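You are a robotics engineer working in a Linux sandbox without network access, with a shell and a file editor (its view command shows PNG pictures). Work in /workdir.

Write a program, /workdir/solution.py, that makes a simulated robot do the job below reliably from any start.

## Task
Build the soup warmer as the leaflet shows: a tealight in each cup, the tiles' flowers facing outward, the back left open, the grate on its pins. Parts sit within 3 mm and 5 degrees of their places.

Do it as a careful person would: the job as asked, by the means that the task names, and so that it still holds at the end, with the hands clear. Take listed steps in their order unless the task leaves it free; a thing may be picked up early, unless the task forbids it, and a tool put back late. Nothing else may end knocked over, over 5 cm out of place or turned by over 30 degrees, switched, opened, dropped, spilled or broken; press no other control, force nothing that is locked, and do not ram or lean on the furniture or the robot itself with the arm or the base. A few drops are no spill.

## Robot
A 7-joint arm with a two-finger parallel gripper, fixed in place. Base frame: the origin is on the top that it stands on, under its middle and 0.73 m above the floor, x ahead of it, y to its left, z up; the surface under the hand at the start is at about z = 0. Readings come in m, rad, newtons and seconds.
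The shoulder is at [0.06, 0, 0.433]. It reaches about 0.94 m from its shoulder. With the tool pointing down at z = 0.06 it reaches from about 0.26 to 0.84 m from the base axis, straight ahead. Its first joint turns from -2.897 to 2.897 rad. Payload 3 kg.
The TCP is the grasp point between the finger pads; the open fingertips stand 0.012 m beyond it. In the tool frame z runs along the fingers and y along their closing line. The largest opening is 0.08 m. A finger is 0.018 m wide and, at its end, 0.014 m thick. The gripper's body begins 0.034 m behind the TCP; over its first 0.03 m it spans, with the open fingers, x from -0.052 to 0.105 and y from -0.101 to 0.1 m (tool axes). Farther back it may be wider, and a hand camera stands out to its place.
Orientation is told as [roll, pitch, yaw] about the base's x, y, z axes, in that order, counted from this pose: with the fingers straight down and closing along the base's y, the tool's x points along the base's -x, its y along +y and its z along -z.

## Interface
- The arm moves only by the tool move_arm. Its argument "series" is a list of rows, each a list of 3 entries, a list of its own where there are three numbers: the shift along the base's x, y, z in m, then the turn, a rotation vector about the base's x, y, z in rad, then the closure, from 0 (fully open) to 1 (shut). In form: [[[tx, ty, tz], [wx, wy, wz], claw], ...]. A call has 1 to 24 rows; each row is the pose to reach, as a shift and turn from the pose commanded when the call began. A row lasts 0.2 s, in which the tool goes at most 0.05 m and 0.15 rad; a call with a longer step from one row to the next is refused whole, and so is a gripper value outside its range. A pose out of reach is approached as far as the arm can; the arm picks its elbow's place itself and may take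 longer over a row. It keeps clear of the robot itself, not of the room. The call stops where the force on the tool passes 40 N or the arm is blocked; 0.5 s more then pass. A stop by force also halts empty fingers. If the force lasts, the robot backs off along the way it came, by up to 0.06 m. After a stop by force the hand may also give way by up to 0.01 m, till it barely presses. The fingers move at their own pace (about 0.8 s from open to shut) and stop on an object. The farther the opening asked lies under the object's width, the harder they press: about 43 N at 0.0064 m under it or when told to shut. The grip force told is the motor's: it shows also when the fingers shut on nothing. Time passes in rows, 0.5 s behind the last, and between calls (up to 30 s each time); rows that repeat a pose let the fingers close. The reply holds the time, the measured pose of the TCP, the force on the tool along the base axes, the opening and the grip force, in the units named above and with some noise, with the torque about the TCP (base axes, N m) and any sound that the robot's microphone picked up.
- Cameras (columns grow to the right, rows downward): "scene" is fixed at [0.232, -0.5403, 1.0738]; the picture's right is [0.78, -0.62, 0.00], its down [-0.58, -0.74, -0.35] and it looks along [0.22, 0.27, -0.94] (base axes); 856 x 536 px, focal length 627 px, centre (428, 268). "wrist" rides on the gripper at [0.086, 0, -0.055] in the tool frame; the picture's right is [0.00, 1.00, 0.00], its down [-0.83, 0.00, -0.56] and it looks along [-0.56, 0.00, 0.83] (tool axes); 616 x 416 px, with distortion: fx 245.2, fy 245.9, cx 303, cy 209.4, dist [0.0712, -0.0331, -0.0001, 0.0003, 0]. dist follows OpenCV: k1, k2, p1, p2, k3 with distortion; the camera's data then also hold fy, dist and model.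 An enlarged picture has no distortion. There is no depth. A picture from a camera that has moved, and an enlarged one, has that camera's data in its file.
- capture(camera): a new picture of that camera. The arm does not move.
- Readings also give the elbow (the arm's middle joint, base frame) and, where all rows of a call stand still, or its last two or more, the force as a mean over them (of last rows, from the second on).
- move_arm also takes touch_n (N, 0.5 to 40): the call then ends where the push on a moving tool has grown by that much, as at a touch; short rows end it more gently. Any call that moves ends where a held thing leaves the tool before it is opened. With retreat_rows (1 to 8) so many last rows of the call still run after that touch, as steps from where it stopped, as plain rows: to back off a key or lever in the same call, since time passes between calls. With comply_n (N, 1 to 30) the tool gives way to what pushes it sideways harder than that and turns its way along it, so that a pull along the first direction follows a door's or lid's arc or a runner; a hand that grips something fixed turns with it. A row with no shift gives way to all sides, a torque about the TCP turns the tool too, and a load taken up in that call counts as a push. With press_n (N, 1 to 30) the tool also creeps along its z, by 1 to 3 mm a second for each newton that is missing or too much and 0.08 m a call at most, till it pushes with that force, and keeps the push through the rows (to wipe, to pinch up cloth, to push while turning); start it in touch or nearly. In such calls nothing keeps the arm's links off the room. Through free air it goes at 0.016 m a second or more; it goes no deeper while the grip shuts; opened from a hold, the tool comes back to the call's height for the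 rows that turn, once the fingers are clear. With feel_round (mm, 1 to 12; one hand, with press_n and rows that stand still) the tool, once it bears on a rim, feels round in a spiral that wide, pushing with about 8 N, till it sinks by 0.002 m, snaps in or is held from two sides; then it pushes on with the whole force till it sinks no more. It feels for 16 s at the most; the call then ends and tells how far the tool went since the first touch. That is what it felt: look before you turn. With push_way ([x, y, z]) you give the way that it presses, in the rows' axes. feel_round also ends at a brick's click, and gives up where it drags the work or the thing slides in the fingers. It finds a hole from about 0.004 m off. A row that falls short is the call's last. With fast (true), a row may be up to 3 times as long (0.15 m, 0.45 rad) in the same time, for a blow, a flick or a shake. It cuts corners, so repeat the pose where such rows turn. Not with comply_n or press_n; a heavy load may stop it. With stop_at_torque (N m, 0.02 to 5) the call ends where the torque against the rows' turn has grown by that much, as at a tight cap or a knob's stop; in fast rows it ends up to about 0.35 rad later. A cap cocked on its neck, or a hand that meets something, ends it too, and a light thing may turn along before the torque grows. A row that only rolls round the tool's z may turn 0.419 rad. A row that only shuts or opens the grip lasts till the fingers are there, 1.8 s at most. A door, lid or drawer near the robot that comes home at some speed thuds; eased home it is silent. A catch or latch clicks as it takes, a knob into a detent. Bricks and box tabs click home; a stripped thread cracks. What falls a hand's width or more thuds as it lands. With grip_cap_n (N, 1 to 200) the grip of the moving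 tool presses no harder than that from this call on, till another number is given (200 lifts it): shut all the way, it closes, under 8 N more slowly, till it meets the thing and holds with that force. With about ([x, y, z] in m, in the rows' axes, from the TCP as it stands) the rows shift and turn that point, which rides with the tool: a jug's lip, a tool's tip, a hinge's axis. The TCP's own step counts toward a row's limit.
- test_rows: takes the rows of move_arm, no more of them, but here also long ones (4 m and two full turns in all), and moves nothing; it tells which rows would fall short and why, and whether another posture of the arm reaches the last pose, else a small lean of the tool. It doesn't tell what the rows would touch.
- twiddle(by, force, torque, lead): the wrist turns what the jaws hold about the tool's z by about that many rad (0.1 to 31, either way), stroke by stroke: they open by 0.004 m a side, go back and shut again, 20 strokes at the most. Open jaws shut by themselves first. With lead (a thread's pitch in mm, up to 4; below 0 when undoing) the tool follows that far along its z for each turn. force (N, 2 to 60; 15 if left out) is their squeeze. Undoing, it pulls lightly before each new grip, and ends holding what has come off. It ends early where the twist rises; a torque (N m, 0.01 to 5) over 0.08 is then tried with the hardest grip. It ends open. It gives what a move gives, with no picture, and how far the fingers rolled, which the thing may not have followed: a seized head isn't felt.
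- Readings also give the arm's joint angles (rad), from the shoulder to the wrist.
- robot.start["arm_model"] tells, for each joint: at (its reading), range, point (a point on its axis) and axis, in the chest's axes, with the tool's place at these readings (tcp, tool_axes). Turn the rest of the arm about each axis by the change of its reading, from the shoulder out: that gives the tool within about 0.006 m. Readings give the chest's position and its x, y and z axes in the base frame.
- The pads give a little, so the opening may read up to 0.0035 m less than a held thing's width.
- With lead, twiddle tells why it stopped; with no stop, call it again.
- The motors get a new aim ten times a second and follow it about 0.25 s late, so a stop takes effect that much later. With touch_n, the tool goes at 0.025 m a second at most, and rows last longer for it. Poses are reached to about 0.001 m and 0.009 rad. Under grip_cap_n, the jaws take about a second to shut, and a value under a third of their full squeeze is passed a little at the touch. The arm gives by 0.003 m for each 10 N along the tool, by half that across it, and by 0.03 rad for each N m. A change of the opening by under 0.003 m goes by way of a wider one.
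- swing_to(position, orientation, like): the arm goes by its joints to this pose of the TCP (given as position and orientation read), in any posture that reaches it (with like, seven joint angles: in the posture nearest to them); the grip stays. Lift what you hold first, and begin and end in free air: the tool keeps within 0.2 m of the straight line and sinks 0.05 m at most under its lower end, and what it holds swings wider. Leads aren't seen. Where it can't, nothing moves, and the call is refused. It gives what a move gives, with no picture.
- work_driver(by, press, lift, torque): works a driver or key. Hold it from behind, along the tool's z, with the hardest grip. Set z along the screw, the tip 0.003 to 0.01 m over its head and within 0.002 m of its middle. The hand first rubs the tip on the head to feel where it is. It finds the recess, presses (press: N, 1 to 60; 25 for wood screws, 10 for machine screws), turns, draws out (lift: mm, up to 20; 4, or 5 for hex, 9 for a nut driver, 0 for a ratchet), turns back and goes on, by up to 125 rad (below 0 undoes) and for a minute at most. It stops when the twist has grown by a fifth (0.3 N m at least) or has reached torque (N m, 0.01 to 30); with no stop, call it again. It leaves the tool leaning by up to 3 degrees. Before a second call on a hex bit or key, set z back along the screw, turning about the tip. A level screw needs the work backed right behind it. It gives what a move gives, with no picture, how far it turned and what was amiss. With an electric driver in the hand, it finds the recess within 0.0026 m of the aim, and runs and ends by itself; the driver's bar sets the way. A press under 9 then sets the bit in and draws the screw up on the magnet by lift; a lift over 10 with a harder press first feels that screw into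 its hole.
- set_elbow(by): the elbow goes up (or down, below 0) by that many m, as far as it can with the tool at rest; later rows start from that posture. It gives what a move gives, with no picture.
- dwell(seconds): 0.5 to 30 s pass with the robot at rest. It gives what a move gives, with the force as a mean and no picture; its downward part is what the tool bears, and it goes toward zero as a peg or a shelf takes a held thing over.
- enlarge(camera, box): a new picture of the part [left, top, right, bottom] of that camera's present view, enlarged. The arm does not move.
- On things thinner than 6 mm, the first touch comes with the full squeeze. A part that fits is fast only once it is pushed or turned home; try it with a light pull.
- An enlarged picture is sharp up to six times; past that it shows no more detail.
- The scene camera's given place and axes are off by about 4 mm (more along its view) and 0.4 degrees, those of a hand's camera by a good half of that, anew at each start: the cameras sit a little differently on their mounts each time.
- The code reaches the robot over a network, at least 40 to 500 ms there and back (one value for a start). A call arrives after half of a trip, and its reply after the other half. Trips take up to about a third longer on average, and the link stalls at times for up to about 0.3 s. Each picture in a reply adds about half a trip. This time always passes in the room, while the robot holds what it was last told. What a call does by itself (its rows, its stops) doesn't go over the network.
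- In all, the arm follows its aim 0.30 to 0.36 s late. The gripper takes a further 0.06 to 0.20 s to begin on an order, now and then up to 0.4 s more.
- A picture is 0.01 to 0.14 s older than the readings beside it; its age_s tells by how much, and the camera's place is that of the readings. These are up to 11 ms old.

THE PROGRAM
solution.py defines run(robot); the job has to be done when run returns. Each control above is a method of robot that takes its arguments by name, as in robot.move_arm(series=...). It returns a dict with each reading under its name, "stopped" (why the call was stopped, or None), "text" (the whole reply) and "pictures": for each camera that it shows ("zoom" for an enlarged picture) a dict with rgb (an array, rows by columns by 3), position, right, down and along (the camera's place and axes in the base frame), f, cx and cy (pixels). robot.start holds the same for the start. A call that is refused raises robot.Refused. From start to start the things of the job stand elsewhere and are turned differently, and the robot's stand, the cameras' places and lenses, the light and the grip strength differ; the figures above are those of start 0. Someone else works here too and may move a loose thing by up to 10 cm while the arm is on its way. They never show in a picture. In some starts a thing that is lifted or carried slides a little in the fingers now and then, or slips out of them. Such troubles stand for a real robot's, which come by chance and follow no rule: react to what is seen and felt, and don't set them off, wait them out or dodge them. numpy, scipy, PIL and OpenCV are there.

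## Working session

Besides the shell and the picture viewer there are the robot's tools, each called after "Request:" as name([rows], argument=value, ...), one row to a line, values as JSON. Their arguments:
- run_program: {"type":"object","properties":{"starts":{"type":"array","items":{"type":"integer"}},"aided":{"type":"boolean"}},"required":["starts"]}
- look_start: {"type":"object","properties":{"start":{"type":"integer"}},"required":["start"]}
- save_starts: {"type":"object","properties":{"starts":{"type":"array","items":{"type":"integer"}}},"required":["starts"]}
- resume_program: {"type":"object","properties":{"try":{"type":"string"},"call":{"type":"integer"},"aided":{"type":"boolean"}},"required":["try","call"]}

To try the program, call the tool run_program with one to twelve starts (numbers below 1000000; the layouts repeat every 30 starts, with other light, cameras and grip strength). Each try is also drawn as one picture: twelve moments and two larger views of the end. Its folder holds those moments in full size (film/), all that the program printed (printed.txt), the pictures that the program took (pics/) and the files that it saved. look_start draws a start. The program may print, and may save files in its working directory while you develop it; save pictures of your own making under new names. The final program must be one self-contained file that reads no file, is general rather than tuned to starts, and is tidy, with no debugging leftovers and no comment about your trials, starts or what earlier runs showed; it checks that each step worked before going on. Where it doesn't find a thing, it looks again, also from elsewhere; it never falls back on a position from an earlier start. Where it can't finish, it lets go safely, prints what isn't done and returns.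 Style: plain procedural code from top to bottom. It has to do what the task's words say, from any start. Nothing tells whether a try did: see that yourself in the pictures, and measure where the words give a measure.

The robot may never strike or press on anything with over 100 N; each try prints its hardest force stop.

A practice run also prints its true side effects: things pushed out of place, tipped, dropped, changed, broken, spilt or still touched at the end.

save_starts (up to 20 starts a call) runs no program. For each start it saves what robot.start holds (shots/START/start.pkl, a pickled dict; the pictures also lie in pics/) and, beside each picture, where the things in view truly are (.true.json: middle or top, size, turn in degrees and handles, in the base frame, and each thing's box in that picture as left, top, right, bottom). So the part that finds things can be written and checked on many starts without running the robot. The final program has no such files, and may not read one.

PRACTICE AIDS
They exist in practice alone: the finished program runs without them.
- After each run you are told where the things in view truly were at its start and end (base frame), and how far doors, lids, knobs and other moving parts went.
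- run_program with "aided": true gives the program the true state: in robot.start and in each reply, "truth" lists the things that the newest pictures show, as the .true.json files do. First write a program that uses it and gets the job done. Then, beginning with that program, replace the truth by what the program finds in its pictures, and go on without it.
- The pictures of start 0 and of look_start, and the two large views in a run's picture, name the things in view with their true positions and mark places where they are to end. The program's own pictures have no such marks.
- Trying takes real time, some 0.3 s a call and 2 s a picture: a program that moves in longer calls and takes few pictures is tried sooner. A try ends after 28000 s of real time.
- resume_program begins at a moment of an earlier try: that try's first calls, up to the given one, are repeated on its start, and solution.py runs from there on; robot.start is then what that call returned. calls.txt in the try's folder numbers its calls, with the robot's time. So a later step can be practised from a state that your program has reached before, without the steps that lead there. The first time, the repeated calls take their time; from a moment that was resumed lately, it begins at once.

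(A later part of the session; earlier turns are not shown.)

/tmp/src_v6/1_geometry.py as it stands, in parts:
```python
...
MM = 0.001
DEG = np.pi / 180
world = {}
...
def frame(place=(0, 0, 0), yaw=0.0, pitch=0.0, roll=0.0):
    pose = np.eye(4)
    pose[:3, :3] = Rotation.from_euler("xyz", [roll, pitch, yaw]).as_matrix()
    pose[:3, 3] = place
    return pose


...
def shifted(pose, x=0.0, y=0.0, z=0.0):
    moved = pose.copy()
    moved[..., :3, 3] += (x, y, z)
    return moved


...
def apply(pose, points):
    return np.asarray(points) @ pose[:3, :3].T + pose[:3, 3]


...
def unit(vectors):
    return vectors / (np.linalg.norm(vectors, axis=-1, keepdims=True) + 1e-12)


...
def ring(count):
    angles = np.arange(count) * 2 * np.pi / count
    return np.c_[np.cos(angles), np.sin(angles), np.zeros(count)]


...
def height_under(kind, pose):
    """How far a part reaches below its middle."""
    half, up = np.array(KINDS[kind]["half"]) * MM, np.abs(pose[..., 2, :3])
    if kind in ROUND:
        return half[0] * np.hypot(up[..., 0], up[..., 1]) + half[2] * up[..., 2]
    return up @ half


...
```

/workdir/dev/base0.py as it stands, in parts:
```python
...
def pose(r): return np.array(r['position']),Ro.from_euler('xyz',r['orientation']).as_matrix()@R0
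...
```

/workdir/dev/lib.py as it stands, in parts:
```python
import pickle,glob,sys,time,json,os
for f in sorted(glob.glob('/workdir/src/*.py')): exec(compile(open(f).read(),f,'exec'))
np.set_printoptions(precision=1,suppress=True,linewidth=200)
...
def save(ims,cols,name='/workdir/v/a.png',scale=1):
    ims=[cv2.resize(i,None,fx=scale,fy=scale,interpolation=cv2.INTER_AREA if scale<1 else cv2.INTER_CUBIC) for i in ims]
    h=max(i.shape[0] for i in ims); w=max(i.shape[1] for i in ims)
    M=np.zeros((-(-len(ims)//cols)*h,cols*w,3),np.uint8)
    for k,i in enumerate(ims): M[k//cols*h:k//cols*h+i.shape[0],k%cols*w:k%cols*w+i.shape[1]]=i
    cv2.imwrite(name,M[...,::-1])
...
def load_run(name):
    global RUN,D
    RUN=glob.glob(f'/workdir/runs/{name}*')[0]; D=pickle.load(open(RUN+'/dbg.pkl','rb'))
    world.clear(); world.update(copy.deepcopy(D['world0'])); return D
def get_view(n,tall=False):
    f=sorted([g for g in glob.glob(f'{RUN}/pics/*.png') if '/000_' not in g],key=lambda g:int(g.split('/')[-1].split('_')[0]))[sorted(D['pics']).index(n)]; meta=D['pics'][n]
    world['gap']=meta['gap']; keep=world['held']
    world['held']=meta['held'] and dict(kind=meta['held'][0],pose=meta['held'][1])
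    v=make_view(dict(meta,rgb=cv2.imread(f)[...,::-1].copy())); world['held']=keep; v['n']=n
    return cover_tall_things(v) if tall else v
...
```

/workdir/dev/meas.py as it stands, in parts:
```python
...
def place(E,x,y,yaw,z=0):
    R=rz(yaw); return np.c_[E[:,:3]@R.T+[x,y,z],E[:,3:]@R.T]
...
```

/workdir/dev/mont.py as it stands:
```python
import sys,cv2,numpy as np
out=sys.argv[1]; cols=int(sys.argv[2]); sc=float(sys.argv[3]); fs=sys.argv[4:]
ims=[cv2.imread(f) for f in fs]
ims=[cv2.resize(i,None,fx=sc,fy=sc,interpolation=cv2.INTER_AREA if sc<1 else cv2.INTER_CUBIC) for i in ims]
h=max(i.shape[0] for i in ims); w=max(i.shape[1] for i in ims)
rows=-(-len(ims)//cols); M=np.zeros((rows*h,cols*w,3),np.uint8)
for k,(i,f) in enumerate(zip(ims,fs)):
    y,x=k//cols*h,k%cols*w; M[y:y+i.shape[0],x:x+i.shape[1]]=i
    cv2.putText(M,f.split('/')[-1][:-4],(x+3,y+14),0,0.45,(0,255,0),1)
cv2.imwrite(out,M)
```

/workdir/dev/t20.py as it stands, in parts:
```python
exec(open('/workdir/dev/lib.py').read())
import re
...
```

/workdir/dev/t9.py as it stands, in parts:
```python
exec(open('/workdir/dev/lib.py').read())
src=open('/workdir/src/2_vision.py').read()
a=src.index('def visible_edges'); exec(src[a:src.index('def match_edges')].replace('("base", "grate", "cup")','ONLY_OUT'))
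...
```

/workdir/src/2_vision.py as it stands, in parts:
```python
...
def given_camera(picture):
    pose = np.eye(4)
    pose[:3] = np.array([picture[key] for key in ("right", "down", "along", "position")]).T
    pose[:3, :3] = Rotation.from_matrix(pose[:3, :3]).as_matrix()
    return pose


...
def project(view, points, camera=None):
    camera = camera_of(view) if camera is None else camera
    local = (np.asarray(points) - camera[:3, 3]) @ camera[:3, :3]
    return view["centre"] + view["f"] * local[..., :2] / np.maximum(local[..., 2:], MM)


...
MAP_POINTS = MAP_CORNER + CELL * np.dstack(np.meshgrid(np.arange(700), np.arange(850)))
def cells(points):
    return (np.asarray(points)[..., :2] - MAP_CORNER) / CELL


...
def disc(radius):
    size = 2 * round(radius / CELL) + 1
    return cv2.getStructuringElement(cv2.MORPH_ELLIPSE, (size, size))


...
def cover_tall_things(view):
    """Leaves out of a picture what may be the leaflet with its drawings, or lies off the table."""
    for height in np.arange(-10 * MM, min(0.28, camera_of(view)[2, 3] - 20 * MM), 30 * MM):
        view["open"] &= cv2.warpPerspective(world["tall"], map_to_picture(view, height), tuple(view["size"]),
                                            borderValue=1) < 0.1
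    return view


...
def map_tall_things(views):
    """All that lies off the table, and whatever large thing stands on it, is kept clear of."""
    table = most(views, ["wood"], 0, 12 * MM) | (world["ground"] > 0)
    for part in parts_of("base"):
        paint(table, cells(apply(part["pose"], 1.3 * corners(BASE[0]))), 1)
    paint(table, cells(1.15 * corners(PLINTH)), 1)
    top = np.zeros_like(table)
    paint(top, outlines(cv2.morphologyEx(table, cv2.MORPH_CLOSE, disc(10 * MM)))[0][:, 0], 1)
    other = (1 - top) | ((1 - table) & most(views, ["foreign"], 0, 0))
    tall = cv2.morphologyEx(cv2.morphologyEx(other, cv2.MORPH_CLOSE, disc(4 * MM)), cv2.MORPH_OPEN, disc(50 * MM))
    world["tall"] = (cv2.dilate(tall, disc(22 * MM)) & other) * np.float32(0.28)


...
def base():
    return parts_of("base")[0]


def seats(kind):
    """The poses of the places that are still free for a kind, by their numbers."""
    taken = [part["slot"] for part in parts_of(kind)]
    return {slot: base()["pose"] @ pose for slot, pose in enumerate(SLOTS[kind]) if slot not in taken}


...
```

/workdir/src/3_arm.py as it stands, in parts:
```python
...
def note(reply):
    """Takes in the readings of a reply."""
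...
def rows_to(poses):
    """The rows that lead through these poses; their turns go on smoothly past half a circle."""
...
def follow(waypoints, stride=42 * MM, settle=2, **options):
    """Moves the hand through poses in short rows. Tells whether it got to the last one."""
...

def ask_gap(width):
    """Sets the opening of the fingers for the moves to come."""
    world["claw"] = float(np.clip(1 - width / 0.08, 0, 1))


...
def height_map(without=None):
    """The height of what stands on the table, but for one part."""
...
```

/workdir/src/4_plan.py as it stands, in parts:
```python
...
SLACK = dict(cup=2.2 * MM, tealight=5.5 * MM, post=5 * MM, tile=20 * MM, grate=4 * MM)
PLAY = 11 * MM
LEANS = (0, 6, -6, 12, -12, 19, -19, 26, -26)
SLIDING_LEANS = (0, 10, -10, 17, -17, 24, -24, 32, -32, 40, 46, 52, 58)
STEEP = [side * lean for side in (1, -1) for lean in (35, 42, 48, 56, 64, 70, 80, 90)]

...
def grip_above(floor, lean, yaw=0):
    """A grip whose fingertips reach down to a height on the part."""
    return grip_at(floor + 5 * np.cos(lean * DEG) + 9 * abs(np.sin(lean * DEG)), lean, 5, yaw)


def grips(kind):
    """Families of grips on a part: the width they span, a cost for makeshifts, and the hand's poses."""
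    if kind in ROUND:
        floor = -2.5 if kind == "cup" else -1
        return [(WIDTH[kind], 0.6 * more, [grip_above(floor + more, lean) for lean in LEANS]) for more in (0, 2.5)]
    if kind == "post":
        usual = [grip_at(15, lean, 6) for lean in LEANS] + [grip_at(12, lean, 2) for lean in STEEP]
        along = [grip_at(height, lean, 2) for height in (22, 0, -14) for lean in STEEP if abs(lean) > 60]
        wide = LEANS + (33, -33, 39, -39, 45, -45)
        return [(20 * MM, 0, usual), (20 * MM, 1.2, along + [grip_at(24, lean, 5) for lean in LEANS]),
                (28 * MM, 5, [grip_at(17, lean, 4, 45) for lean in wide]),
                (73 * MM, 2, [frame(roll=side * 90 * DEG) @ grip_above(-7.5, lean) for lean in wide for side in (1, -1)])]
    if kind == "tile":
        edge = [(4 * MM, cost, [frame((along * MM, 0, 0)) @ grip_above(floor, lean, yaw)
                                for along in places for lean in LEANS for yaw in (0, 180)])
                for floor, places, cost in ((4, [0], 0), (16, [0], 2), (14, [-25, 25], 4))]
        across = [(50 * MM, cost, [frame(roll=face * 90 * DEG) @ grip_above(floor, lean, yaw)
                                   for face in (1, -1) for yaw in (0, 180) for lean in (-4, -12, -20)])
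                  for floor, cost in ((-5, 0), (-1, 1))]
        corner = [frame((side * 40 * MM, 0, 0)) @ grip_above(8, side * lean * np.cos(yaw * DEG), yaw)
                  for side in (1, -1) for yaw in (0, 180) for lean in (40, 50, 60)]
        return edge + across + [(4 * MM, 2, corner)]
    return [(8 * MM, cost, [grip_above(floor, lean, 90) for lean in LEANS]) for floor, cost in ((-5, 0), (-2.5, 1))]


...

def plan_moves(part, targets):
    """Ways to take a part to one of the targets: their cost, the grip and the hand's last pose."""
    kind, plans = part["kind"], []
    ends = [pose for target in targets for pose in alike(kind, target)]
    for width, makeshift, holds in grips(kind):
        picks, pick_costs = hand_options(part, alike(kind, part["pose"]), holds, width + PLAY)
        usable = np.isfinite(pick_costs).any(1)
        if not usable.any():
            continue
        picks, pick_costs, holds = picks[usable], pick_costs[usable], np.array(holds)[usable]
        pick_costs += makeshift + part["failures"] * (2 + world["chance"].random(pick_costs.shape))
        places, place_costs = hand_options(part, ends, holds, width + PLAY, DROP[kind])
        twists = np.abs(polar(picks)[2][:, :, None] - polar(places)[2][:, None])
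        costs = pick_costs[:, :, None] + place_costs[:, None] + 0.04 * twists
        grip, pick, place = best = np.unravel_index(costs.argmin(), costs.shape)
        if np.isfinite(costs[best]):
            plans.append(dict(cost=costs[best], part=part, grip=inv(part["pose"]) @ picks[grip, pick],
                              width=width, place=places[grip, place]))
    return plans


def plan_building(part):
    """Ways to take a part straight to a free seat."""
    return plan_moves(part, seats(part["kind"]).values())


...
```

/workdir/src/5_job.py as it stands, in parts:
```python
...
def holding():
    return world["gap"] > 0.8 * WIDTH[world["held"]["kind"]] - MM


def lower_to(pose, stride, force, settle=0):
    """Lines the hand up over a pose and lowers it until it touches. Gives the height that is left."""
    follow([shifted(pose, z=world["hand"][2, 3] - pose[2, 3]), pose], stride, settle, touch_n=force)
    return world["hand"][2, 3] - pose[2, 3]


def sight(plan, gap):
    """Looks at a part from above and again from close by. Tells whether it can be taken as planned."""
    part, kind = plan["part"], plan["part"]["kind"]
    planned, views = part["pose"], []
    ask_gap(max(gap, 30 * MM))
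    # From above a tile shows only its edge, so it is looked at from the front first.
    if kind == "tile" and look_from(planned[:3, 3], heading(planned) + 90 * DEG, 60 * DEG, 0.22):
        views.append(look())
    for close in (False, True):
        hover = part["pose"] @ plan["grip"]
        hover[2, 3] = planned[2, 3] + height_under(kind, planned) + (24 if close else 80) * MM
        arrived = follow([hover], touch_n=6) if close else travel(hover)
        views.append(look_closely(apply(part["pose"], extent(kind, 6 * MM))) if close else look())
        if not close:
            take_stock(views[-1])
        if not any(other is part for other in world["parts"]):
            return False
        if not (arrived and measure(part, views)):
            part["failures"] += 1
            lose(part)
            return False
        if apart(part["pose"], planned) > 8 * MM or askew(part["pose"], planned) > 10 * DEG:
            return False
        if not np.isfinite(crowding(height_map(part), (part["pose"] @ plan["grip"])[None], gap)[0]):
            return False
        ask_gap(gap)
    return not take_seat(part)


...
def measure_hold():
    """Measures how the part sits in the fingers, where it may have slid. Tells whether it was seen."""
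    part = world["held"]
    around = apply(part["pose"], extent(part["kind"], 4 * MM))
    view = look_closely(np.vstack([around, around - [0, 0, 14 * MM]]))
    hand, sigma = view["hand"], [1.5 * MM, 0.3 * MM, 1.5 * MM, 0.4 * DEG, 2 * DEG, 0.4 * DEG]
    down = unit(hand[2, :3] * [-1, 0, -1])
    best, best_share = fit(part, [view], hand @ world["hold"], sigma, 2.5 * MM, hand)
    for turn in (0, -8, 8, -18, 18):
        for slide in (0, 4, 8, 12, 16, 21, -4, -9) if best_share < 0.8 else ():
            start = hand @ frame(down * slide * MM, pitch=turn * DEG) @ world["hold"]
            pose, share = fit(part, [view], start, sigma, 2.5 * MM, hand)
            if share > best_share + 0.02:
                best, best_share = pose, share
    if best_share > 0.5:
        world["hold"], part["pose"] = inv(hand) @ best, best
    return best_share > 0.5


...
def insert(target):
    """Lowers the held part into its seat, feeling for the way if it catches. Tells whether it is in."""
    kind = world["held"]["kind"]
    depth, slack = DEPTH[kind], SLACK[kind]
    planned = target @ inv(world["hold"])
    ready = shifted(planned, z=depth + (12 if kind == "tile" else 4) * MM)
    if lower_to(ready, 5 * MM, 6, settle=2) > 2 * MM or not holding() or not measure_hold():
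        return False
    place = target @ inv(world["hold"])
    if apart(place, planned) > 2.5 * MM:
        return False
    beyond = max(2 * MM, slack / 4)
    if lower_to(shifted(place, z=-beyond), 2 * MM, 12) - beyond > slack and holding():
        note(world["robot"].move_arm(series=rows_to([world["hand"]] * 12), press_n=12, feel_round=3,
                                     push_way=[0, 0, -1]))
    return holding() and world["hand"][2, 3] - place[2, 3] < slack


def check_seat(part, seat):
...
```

```bash
cd /workdir; cp -r src /tmp/src_v7; cat dev/t17.py dev/t13.py dev/t12.py; grep -n CHOOSE runs/020_start129/log.txt | tail -4 | cut -c1-150; ls runs/020_start129/film | head -20
```

```text
exec(open('/workdir/dev/tplan.py').read().split("if __name__")[0])
load_run(sys.argv[1])
S=[s for s in D['states'] if s[0]=='choose' and s[1]==int(sys.argv[2])][0]
world['parts']=S[4]; H=height_map()
im=cv2.applyColorMap(np.clip(H*2500,0,255).astype(np.uint8),cv2.COLORMAP_JET)[...,::-1].copy()
c=cells(base()['pose'][:3,3]).astype(int); save([im[c[1]-200:c[1]+250,max(c[0]-250,0):c[0]+250][::-1],cv2.imread(sorted(glob.glob(RUN+'/film/*'))[-1])[...,::-1]],2)
exec(open('/workdir/dev/tplan.py').read().split("if __name__")[0])
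load_run(sys.argv[1]); D0=D
for n in sys.argv[2:]:
    S=[s for s in D0['states'] if s[0]=='choose' and s[1]==int(n)][0]
    world['parts']=S[4]; world['hand']=S[3]; t0=time.time(); r=choose(S[2])
    print(n, r and "cost %.1f f%d part %s hand %s -> %s %s" % (r["cost"], r['part']['failures'],fmt(r["part"]["pose"]), fmt(r["part"]["pose"] @ r["grip"]), fmt(r["place"]), "SPOT" * ("spots" in r) + "SLIDE" * ("slide" in r)),'%.0fs'%(time.time()-t0))
exec(open('/workdir/dev/tplan.py').read().split("if __name__")[0])
load_run(sys.argv[1])
S=[s for s in D['states'] if s[0]=='choose' and s[1]==int(sys.argv[2])][0]
world['parts']=S[4]; world['hand']=S[3]; kind=S[2]
part=([p for p in loose(kind) if .3<tilt(p["pose"])<2.8] or loose(kind))[int((sys.argv+[0])[3])]; print(fmt(part['pose']),part['failures'])
H=height_map(part)
for width,mk,holds in grips(kind):
    hands=(np.array(alike(kind,part['pose']))[None]@np.array(holds)[:,None]).reshape(-1,4,4)
    c=crowding(H,hands,width+PLAY); live=np.isfinite(c)
    print(width,mk,len(hands),live.sum())
    if live.any():
        j,s=postures(hands[live]); pc=pose_costs(H,hands[live],width+PLAY)
        outline = hands[live, :2, :3] @ surface_points(HAND, 60 * MM).T + hands[live, :2, 3:]
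        column = np.linalg.norm(outline - world["arm"]["points"][0, :2, None], axis=1).min(1)
        for h,a,b,cc,q,col in list(zip(hands[live],s,pc,c[live],j,column))[:14]: print('  yaw %.0f tilt %.0f crowd %.1f strain %.1f cost %.1f col %.3f'%(heading(h)/DEG,tilt(h)/DEG,cc,a,b,col),np.round(q,2), cramped(q[None]))
for f in (plan_building,plan_stopovers,plan_slides): print(f.__name__,[(round(p['cost'],1),p.get('slide',np.zeros(3))[:2]*1000) for p in f(part)])
im=cv2.applyColorMap(np.clip(H*2500,0,255).astype(np.uint8),cv2.COLORMAP_JET)[...,::-1].copy(); paint(im,cells(apply(part['pose'],extent(kind))),(255,255,255))
c=cells(part['pose'][:3,3]).astype(int); save([im[c[1]-120:c[1]+120,c[0]-120:c[0]+160][::-1]],1,scale=2.5)
175:200 CHOOSE grate None t487 [ 1.23 -0.37 -1.05  2.95 -0.83  0.56 -0.61]
177:215 CHOOSE grate None t515 [ 0.34  0.1   0.04  1.94 -0.23  1.31 -0.74]
179:229 CHOOSE grate None t539 [0.33 0.1  0.05 1.94 0.22 1.31 0.75]
181:243 CHOOSE grate None t562 [ 0.53  0.1   0.07  1.93 -0.01  1.31  0.  ]
00_0s.png
01_23s.png
02_43s.png
03_95s.png
04_133s.png
05_162s.png
06_209s.png
07_248s.png
08_310s.png
09_393s.png
10_461s.png
11_568s.png
```

```bash
cd /workdir; python3 dev/t12.py 020_start129 200; cp v/a.png v/b.png; python3 dev/t17.py 020_start129 200; python3 dev/mont.py v/c.png 2 0.8 v/a.png v/b.png
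```

```text
(373 153 18 y129 t7) 1
0.008 0 18 0
0.008 1 18 0
plan_building []
plan_stopovers []
plan_slides []
```

View /workdir/v/c.png

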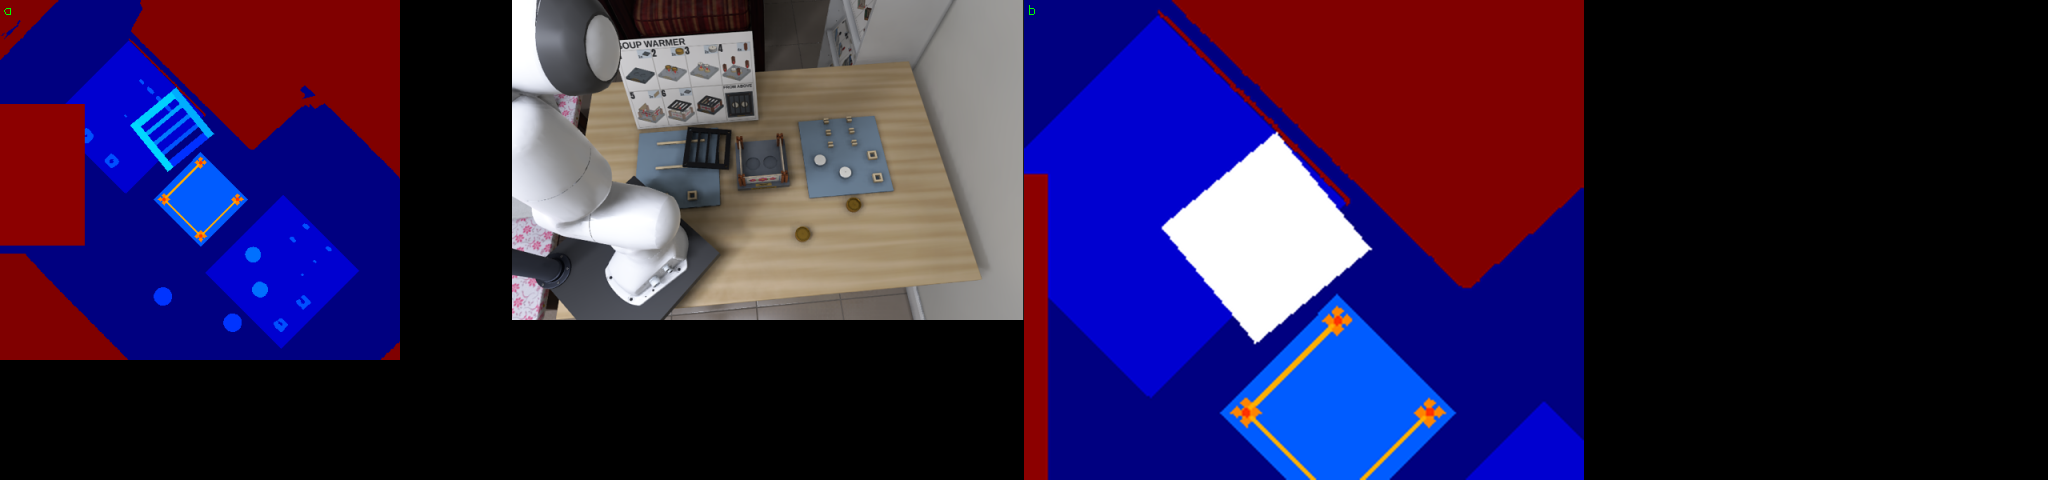

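```bash
cd /workdir; cat > dev/t21.py <<'E'
exec(open('/workdir/dev/lib.py').read())
ims=[];seen=set()
for d in sorted(glob.glob('/workdir/runs/0[12]*/dbg.pkl'))[::-1]:
    name=d.split('/')[-2]; lay=int(name.split('start')[1])%30
    if lay in seen or name<'012': continue
    try: load_run(name)
    except Exception as e: continue
    seen.add(lay); H=height_map()
    im=cv2.applyColorMap(np.clip(H*900,0,255).astype(np.uint8),cv2.COLORMAP_JET)[...,::-1].copy()
    cv2.line(im,tuple(cells(base()['pose'][:3,3]).astype(int)),tuple(cells(apply(base()['pose'],[0,-.08,0])).astype(int)),(255,255,255),3)
    im=im[::-1].copy(); cv2.putText(im,name,(10,50),0,1.5,(255,255,255),3); ims.append(im)
save(ims,7,scale=0.36); print(len(ims))
E
python3 dev/t21.py
```

```text
19
```

View /workdir/v/a.png

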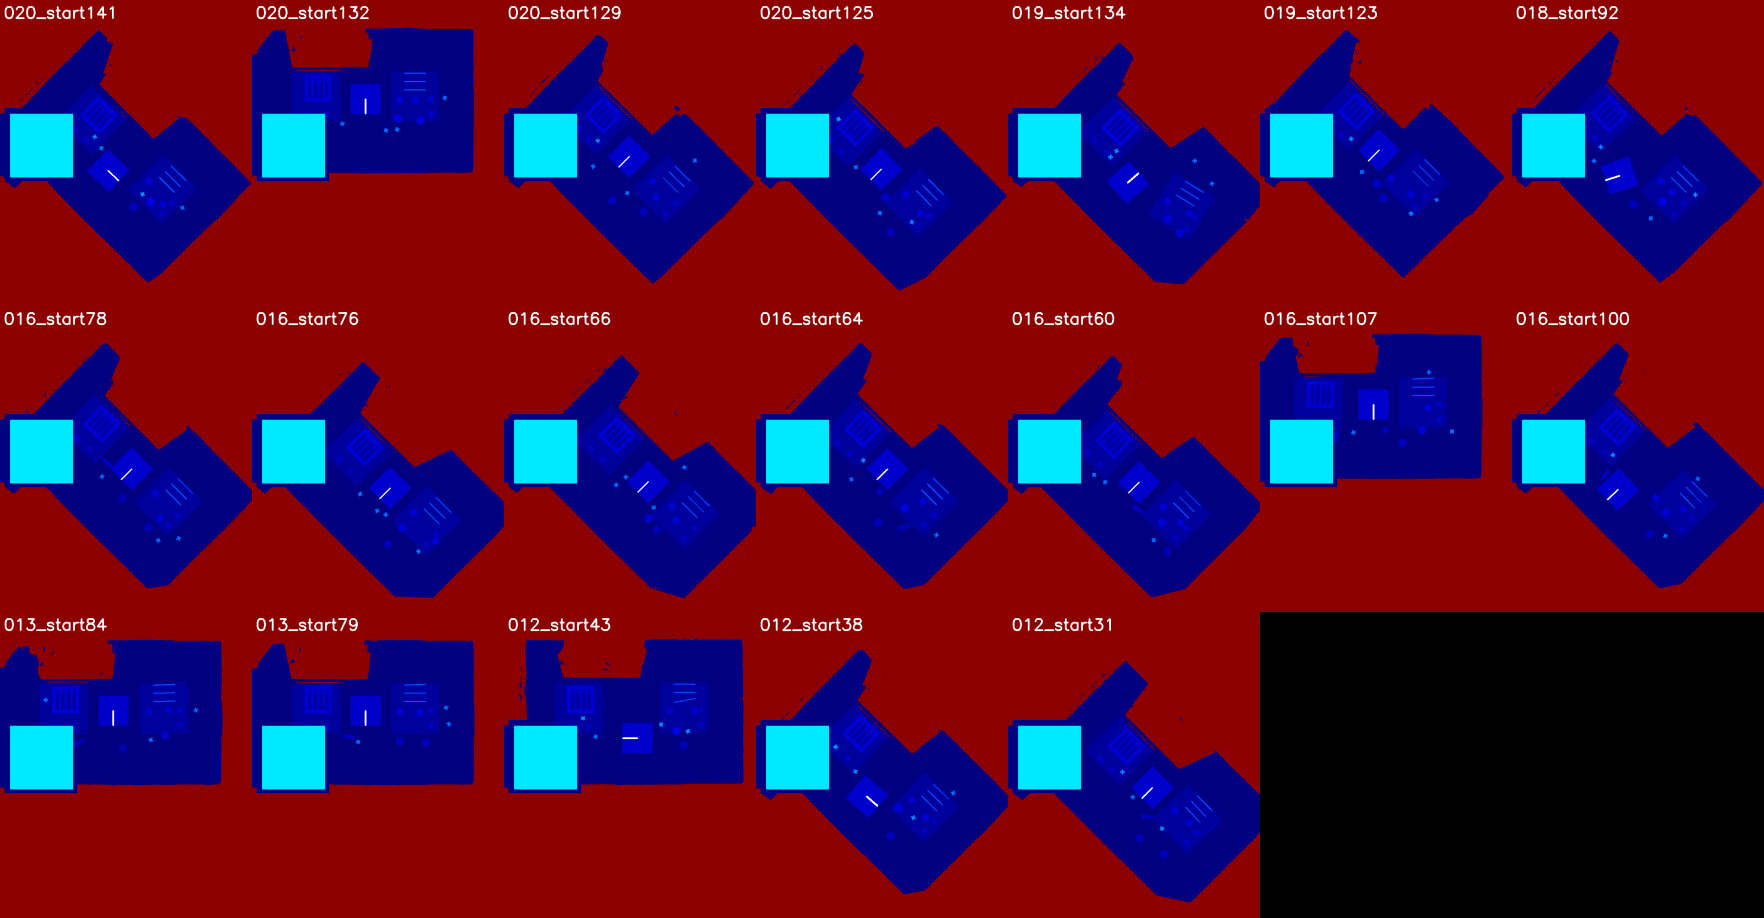

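```bash
cd /workdir; python3 - <<'E'
import json,glob
for n in (0,9,12,17):
    T=json.load(open(glob.glob(f'shots/{n}/pics/*scene*.true.json')[0]))
    T=T if isinstance(T,list) else T.get('things',T)
    print([ (t['name'],t.get('centre'),t.get('size'),t.get('yaw'),t.get('tilt')) for t in T if 'leaf' in t['name']] , sorted({t['name'] for t in T})[:14] if n==0 else '')
E
cat dev/tplan.py | head -20; cat dev/tworld.py | head -30
```

```text
[] ['candle cup', 'flowered tile', 'grooved post', 'pot grate', 'tealight', 'warmer base']
[('leaflet', [0.489, 0.317, 0.133], [0.42, 0.193, 0.265], -45.0, 0)] 
[] 
[('leaflet', [0.18, 0.572, 0.133], [0.42, 0.193, 0.265], 0.0, 0)] 
exec(open('/workdir/dev/lib.py').read())
def fmt(p): return "(%.0f %.0f %.0f y%.0f t%.0f)" % (*(p[:3, 3] * 1000), heading(p) / DEG, tilt(p) / DEG)
in_reach=lambda w:True
ONLY=os.environ.get('ONLY')
def dry():
    o=[]; world['chance']=np.random.default_rng(0)
    for _ in range(20):
        kind = next((kind for kind in SLOTS if seats(kind) and loose(kind) and (not ONLY or kind in ONLY)), None)
        if kind is None: break
        t0=time.time(); plan=choose(kind)
        if plan is None: o.append('%s NONE %s'%(kind,[fmt(p['pose']) for p in loose(kind)])); [world['parts'].remove(p) for p in []]; world['parts']=[p for p in world['parts'] if p['kind']!=kind or p['slot'] is not None]; continue
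        part=plan['part']; pick=part['pose']@plan['grip']
        o.append('%s%.1f t%.0f/%.0f%s'%(kind[:2],plan['cost'],tilt(pick)/DEG,tilt(plan['place'])/DEG,' SPOT'*('spots' in plan)+(' SLIDE%s'%(plan['slide'][:2]*1000) if 'slide' in plan else '')))
        part['pose']=plan['place']@inv(plan['grip']); world['hand']=shifted(plan['place'],z=.07)
        if 'spots' not in plan and 'slide' not in plan: part['pose'][2,3]-=DROP[kind]; assert take_seat(part)
    return ' | '.join(o)
if __name__=='__main__':
    for n in sys.argv[1:]:
        world.clear(); world.update(pickle.load(open(f'/tmp/w{n}.pkl','rb'))); t0=time.time(); print(n,dry(),'%.0fs'%(time.time()-t0))
exec(open('/workdir/dev/tplan.py').read().split("if __name__")[0])
def T_of(n):
    T={}
    for f in glob.glob(f'/workdir/shots/{n}/pics/*.true.json'):
        for t in json.load(open(f))['things']: T[tuple(t['centre'])]=t
    return list(T.values())
def truth_world(n,lying=0):
    s=pickle.load(open(f'/workdir/shots/{n}/start.pkl','rb')); T=T_of(n)
    Z=np.zeros(MAP_POINTS.shape[:2],np.float32)
    world.clear(); world.update(mount=np.eye(4),gap=0.08,parts=[],lost=[],tall=Z.copy(),ground=Z.copy(),holders=Z.copy(),held=None,hold=None,chance=np.random.default_rng(0))
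    note(s); learn_arm(s); learn_lens(s['pictures']['wrist'])
    for t in T:
        P=truth_pose(t)
        if 'board' in t['name']:
            paint(world['ground'],cells(apply(P,corners(box((-135,135),(-140,140),(0,1))))),0.008)
            for x,y in ((88,-95),(88,-15)) if t['size'][2]>.0215 else ((50,-105),(-40,-105)):
                paint(world['holders'],cells(apply(P,corners(box((x-17,x+17),(y-17,y+17),(0,1))))),0.021)
        elif 'leaflet' in t['name']: paint(world['tall'],cells(apply(P,corners(box((-215,215),(-100,250),(0,1))))),0.28)
    for t in T:
        kind=[k for k in KINDS if k in t['name']]
        if kind:
            P=truth_pose(t)
            if t['tilt']>60: P=frame(t['centre'],yaw=lying*DEG,pitch=90*DEG)
            elif t['tilt']>1:
                r=ring(24); g=lookup(world['ground'],P[:3,3]+.024*r); d=unit(((g-g.mean())[:,None]*r).sum(0))
                P=turned(P,np.cross(d,[0,0,1])*t['tilt']*DEG)
            world['parts'].append(dict(kind=kind[0],pose=P,slot=None,failures=0))
if __name__=='__main__':
    for n in sys.argv[1:]:
        n,l=(n+':144').split(':')[:2]
```

```bash
cd /workdir; cat > /tmp/a.py <<'E'
exec(open('/workdir/dev/lib.py').read())
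ims=[]
for n,c,yaw in ((9,[0.489, 0.317, 0],-45),(17,[0.18, 0.572, 0],0)):
    s=pickle.load(open(f'/workdir/shots/{n}/start.pkl','rb')); p=s['pictures']['scene']; im=p['rgb'].copy()
    world['mount']=np.eye(4); v=dict(given=given_camera(p),f=p['f'],centre=np.array([p['cx'],p['cy']]))
    P=frame(c,yaw=yaw*DEG)
    for d,z,col in ((0,0,(255,0,0)),(100,265,(0,255,0)),(150,265,(0,0,255))):
        for x in (-210,210): cv2.circle(im,tuple(project(v,apply(P,np.array([x,-96.5+d,z])*MM)).astype(int)),3,col,-1)
    ims.append(im)
save(ims,2)
E
python3 /tmp/a.py
```

```text
(no output)
```

View /workdir/v/a.png

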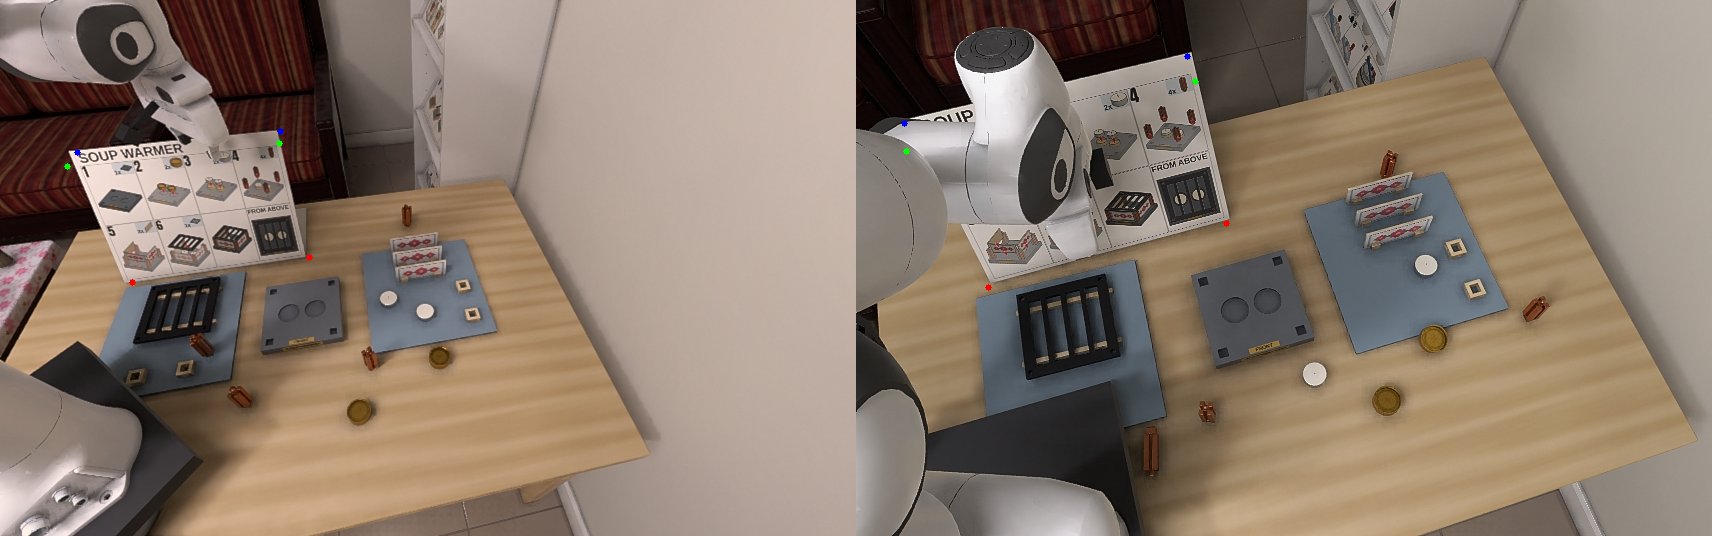

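```bash
cd /workdir; python3 - <<'E'
import re
def sub(f,a,b):
    s=open(f).read(); assert s.count(a)==1,(f,a,s.count(a)); open(f,'w').write(s.replace(a,b))
V,A,P,J='src/2_vision.py','src/3_arm.py','src/4_plan.py','src/5_job.py'
sub(V,'''    world["tall"] = (cv2.dilate(tall, disc(22 * MM)) & other) * np.float32(0.28)
''','''    tall = cv2.morphologyEx(cv2.dilate(tall, disc(22 * MM)) & other, cv2.MORPH_OPEN, disc(4 * MM))
    world["tall"] = tall * np.float32(0.28)
    leaflet = (tall & cv2.erode(top, disc(30 * MM))) > 0
    if leaflet.any():
        world["tall"][leaflet] = np.minimum(15 * MM + 2 * depth_behind_front(MAP_POINTS[leaflet]), 0.28)


def depth_behind_front(points):
    """How far points lie behind their longest edge that faces the robot. The leaflet leans back from it."""
    ways = ring(180)[:, :2]
    depths = points @ ways[ways @ unit(points.mean(0)) > 0.8].T
    depths -= depths.min(0)
    return depths[:, (depths < 12 * MM).sum(0).argmax()]
''')
sub(V,"borderValue=1) < 0.1","borderValue=1) < 10 * MM")
# grips for stopovers only
sub(P,'''    return [(8 * MM, cost, [grip_above(floor, lean, 90) for lean in LEANS]) for floor, cost in ((-5, 0), (-2.5, 1))]
''','''    return [(8 * MM, cost, [frame((x * MM, 0, 0)) @ grip_above(floor, lean, 90) for x in bars for lean in LEANS])
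            for floor, bars, cost in ((-5, [0], 0), (-2.5, [0], 1), (-2.5, [-32, 32], ROUGH))]
''')
sub(P,'''PLAY = 11 * MM
''','''PLAY = 11 * MM
# The cost of a grip that only serves to move a part to the open table.
ROUGH = 6
''')
sub(P,'''def plan_moves(part, targets):''','''def plan_moves(part, targets, roughest=ROUGH):''')
sub(P,'''        if not usable.any():
            continue''','''        if makeshift > roughest or not usable.any():
            continue''')
sub(P,'''seats(part["kind"]).values())
''','''seats(part["kind"]).values(), ROUGH - 1)
''')
# approach in the plane of the pads
sub(A,'''def ask_gap(width):''','''def backed_off(hand, height):
    """The hand's pose at another height, such that the fingers stay on either side of what they grip."""
    way = np.array([0, 0, 1]) - hand[2, 1] * hand[:3, 1]
    return shifted(hand, *way * (height - hand[2, 3]) / way[2])


def ask_gap(width):''')
sub(J,'''    follow([shifted(pose, z=world["hand"][2, 3] - pose[2, 3]), pose], stride''','''    follow([backed_off(pose, world["hand"][2, 3]), pose], stride''')
sub(J,'''        hover = part["pose"] @ plan["grip"]
        hover[2, 3] = planned[2, 3] + height_under(kind, planned) + (24 if close else 80) * MM
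''','''        top = planned[2, 3] + height_under(kind, planned)
        hover = backed_off(part["pose"] @ plan["grip"], top + (24 if close else 80) * MM)
''')
sub(J,'''if best_share < 0.8 else ():''','''if best_share < 0.9 else ():''')
sub(J,'''    if lower_to(shifted(place, z=-beyond), 2 * MM, 12) - beyond > slack and holding():
        note(world["robot"].move_arm(series=rows_to([world["hand"]] * 12), press_n=12, feel_round=3,
                                     push_way=[0, 0, -1]))
    return holding() and world["hand"][2, 3] - place[2, 3] < slack
''','''    if lower_to(shifted(place, z=-beyond), 2 * MM, 12) - beyond > slack and holding():
        note(world["robot"].move_arm(series=rows_to([world["hand"]] * 12), press_n=12, feel_round=3,
                                     push_way=[0, 0, -1]))
        measure_hold()
    return holding() and world["held"]["pose"][2, 3] - target[2, 3] < slack
''')
E
sed -n '/^def put_in/,/^def set_down/p' src/5_job.py
```

```text
def put_in(plan):
    """Carries the held part to its seat, lines it up by sight, lowers it and lets it go."""
    part, kind = plan["part"], plan["part"]["kind"]
    rise = DEPTH[kind] + 40 * MM
    above = shifted(plan["place"], z=rise)
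    for _ in range(6):
        if apart(above, world["hand"]) > 2 * MM or askew(above, world["hand"]) > 2 * DEG:
            travel(above)
        if not holding():
            return
        in_place = check_base(look())
        target = best_place(seats(kind).values()) if holding() and measure_hold() else None
        if target is None:
            return
        above = shifted(target @ inv(world["hold"]), z=rise)
        if in_place and np.linalg.norm((above - world["hand"])[:2, 3]) < 10 * MM and askew(above, world["hand"]) < 8 * DEG:
            if insert(target):
                let_go()
                return check_seat(part, target)
            follow([shifted(world["hand"], z=above[2, 3] - world["hand"][2, 3])], 15 * MM)


def set_down(spots):
```

```bash
cd /workdir; cat >> dev/lib.py <<'E'
def remap():
    V=[get_view(n) for n in sorted(D['pics'])[:7]]; map_tall_things(V)
E
sed -i 's/^load_run(sys.argv\[1\]); D0=D/load_run(sys.argv[1]); D0=D; remap()/' dev/t13.py; sed -i 's/^load_run(sys.argv\[1\])$/load_run(sys.argv[1]); remap()/' dev/t12.py
sed -i 's/seen.add(lay); H=/seen.add(lay); remap(); H=/' dev/t21.py
python3 dev/t13.py 020_start129 200; python3 dev/t13.py 020_start132 118 134; python3 dev/t21.py
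```

```text
200 cost 11.9 f1 part (373 153 18 y129 t7) hand (353 176 33 y39 t8) -> (421 -418 15 y-139 t6) SPOT 2s
118 cost 40.3 f1 part (318 420 12 y-44 t95) hand (317 423 37 y110 t24) -> (328 430 37 y110 t24) SLIDE 6s
134 cost 40.5 f0 part (309 427 10 y138 t90) hand (308 430 35 y100 t24) -> (321 427 35 y100 t24) SLIDE 7s
19
```

View /workdir/v/a.png

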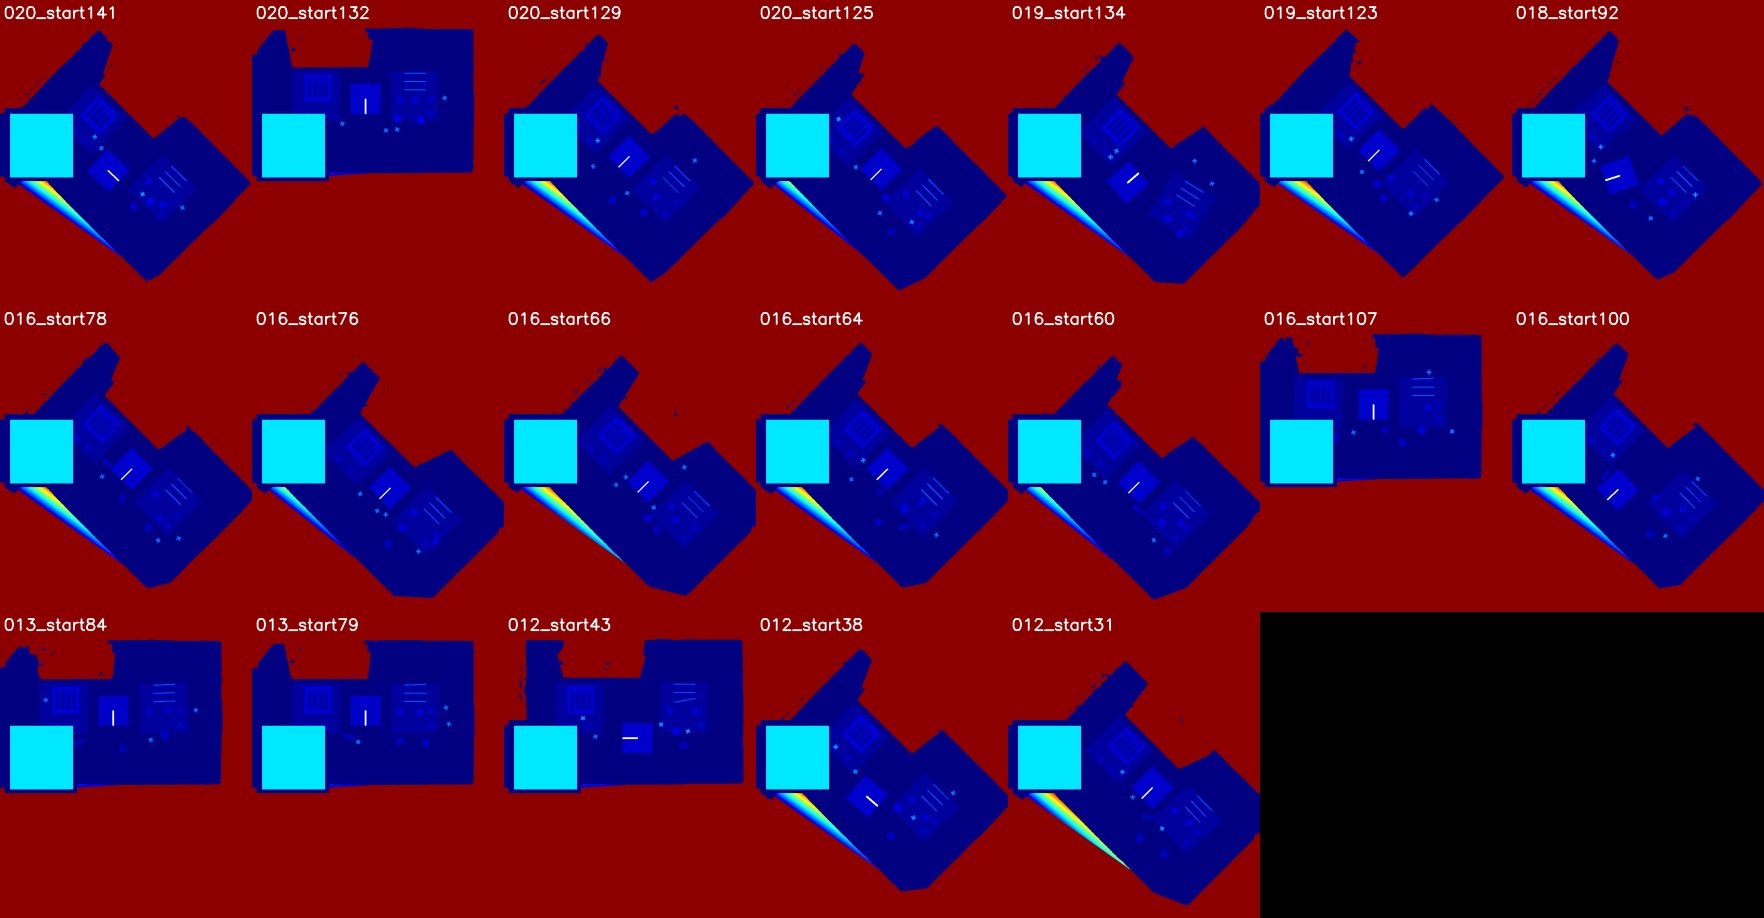

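```bash
cd /workdir; cat > dev/ed.py <<'E'
def sub(f,a,b):
    s=open(f).read(); assert s.count(a)==1,(f,a,s.count(a)); open(f,'w').write(s.replace(a,b))
G,V,A,P,J=['/workdir/src/'+n for n in ('1_geometry.py','2_vision.py','3_arm.py','4_plan.py','5_job.py')]
E
python3 - <<'E'
exec(open('/workdir/dev/ed.py').read())
sub(V,'''    leaflet = (tall & cv2.erode(top, disc(30 * MM))) > 0
    if leaflet.any():
''','''    patches, count = ndimage.label(tall & cv2.erode(top, disc(30 * MM)))
    if count:
        leaflet = patches == np.bincount(patches[patches > 0]).argmax()
''')
E
grep -n ndimage src/*; python3 dev/t13.py 020_start129 200; python3 dev/t13.py 020_start132 118 134; python3 dev/t21.py
```

```text
src/1_geometry.py:10:from scipy import ndimage
src/2_vision.py:202:    patches, count = ndimage.label(tall & cv2.erode(top, disc(30 * MM)))
200 cost 11.9 f1 part (373 153 18 y129 t7) hand (355 178 33 y39 t16) -> (380 -369 16 y41 t12) SPOT 2s
118 cost 39.5 f1 part (318 420 12 y-44 t95) hand (317 427 36 y100 t10) -> (311 438 36 y100 t10) SLIDE 7s
134 cost 4.3 f0 part (309 427 10 y138 t90) hand (307 434 33 y100 t10) -> (269 411 33 y100 t10) SLIDE 8s
19
```

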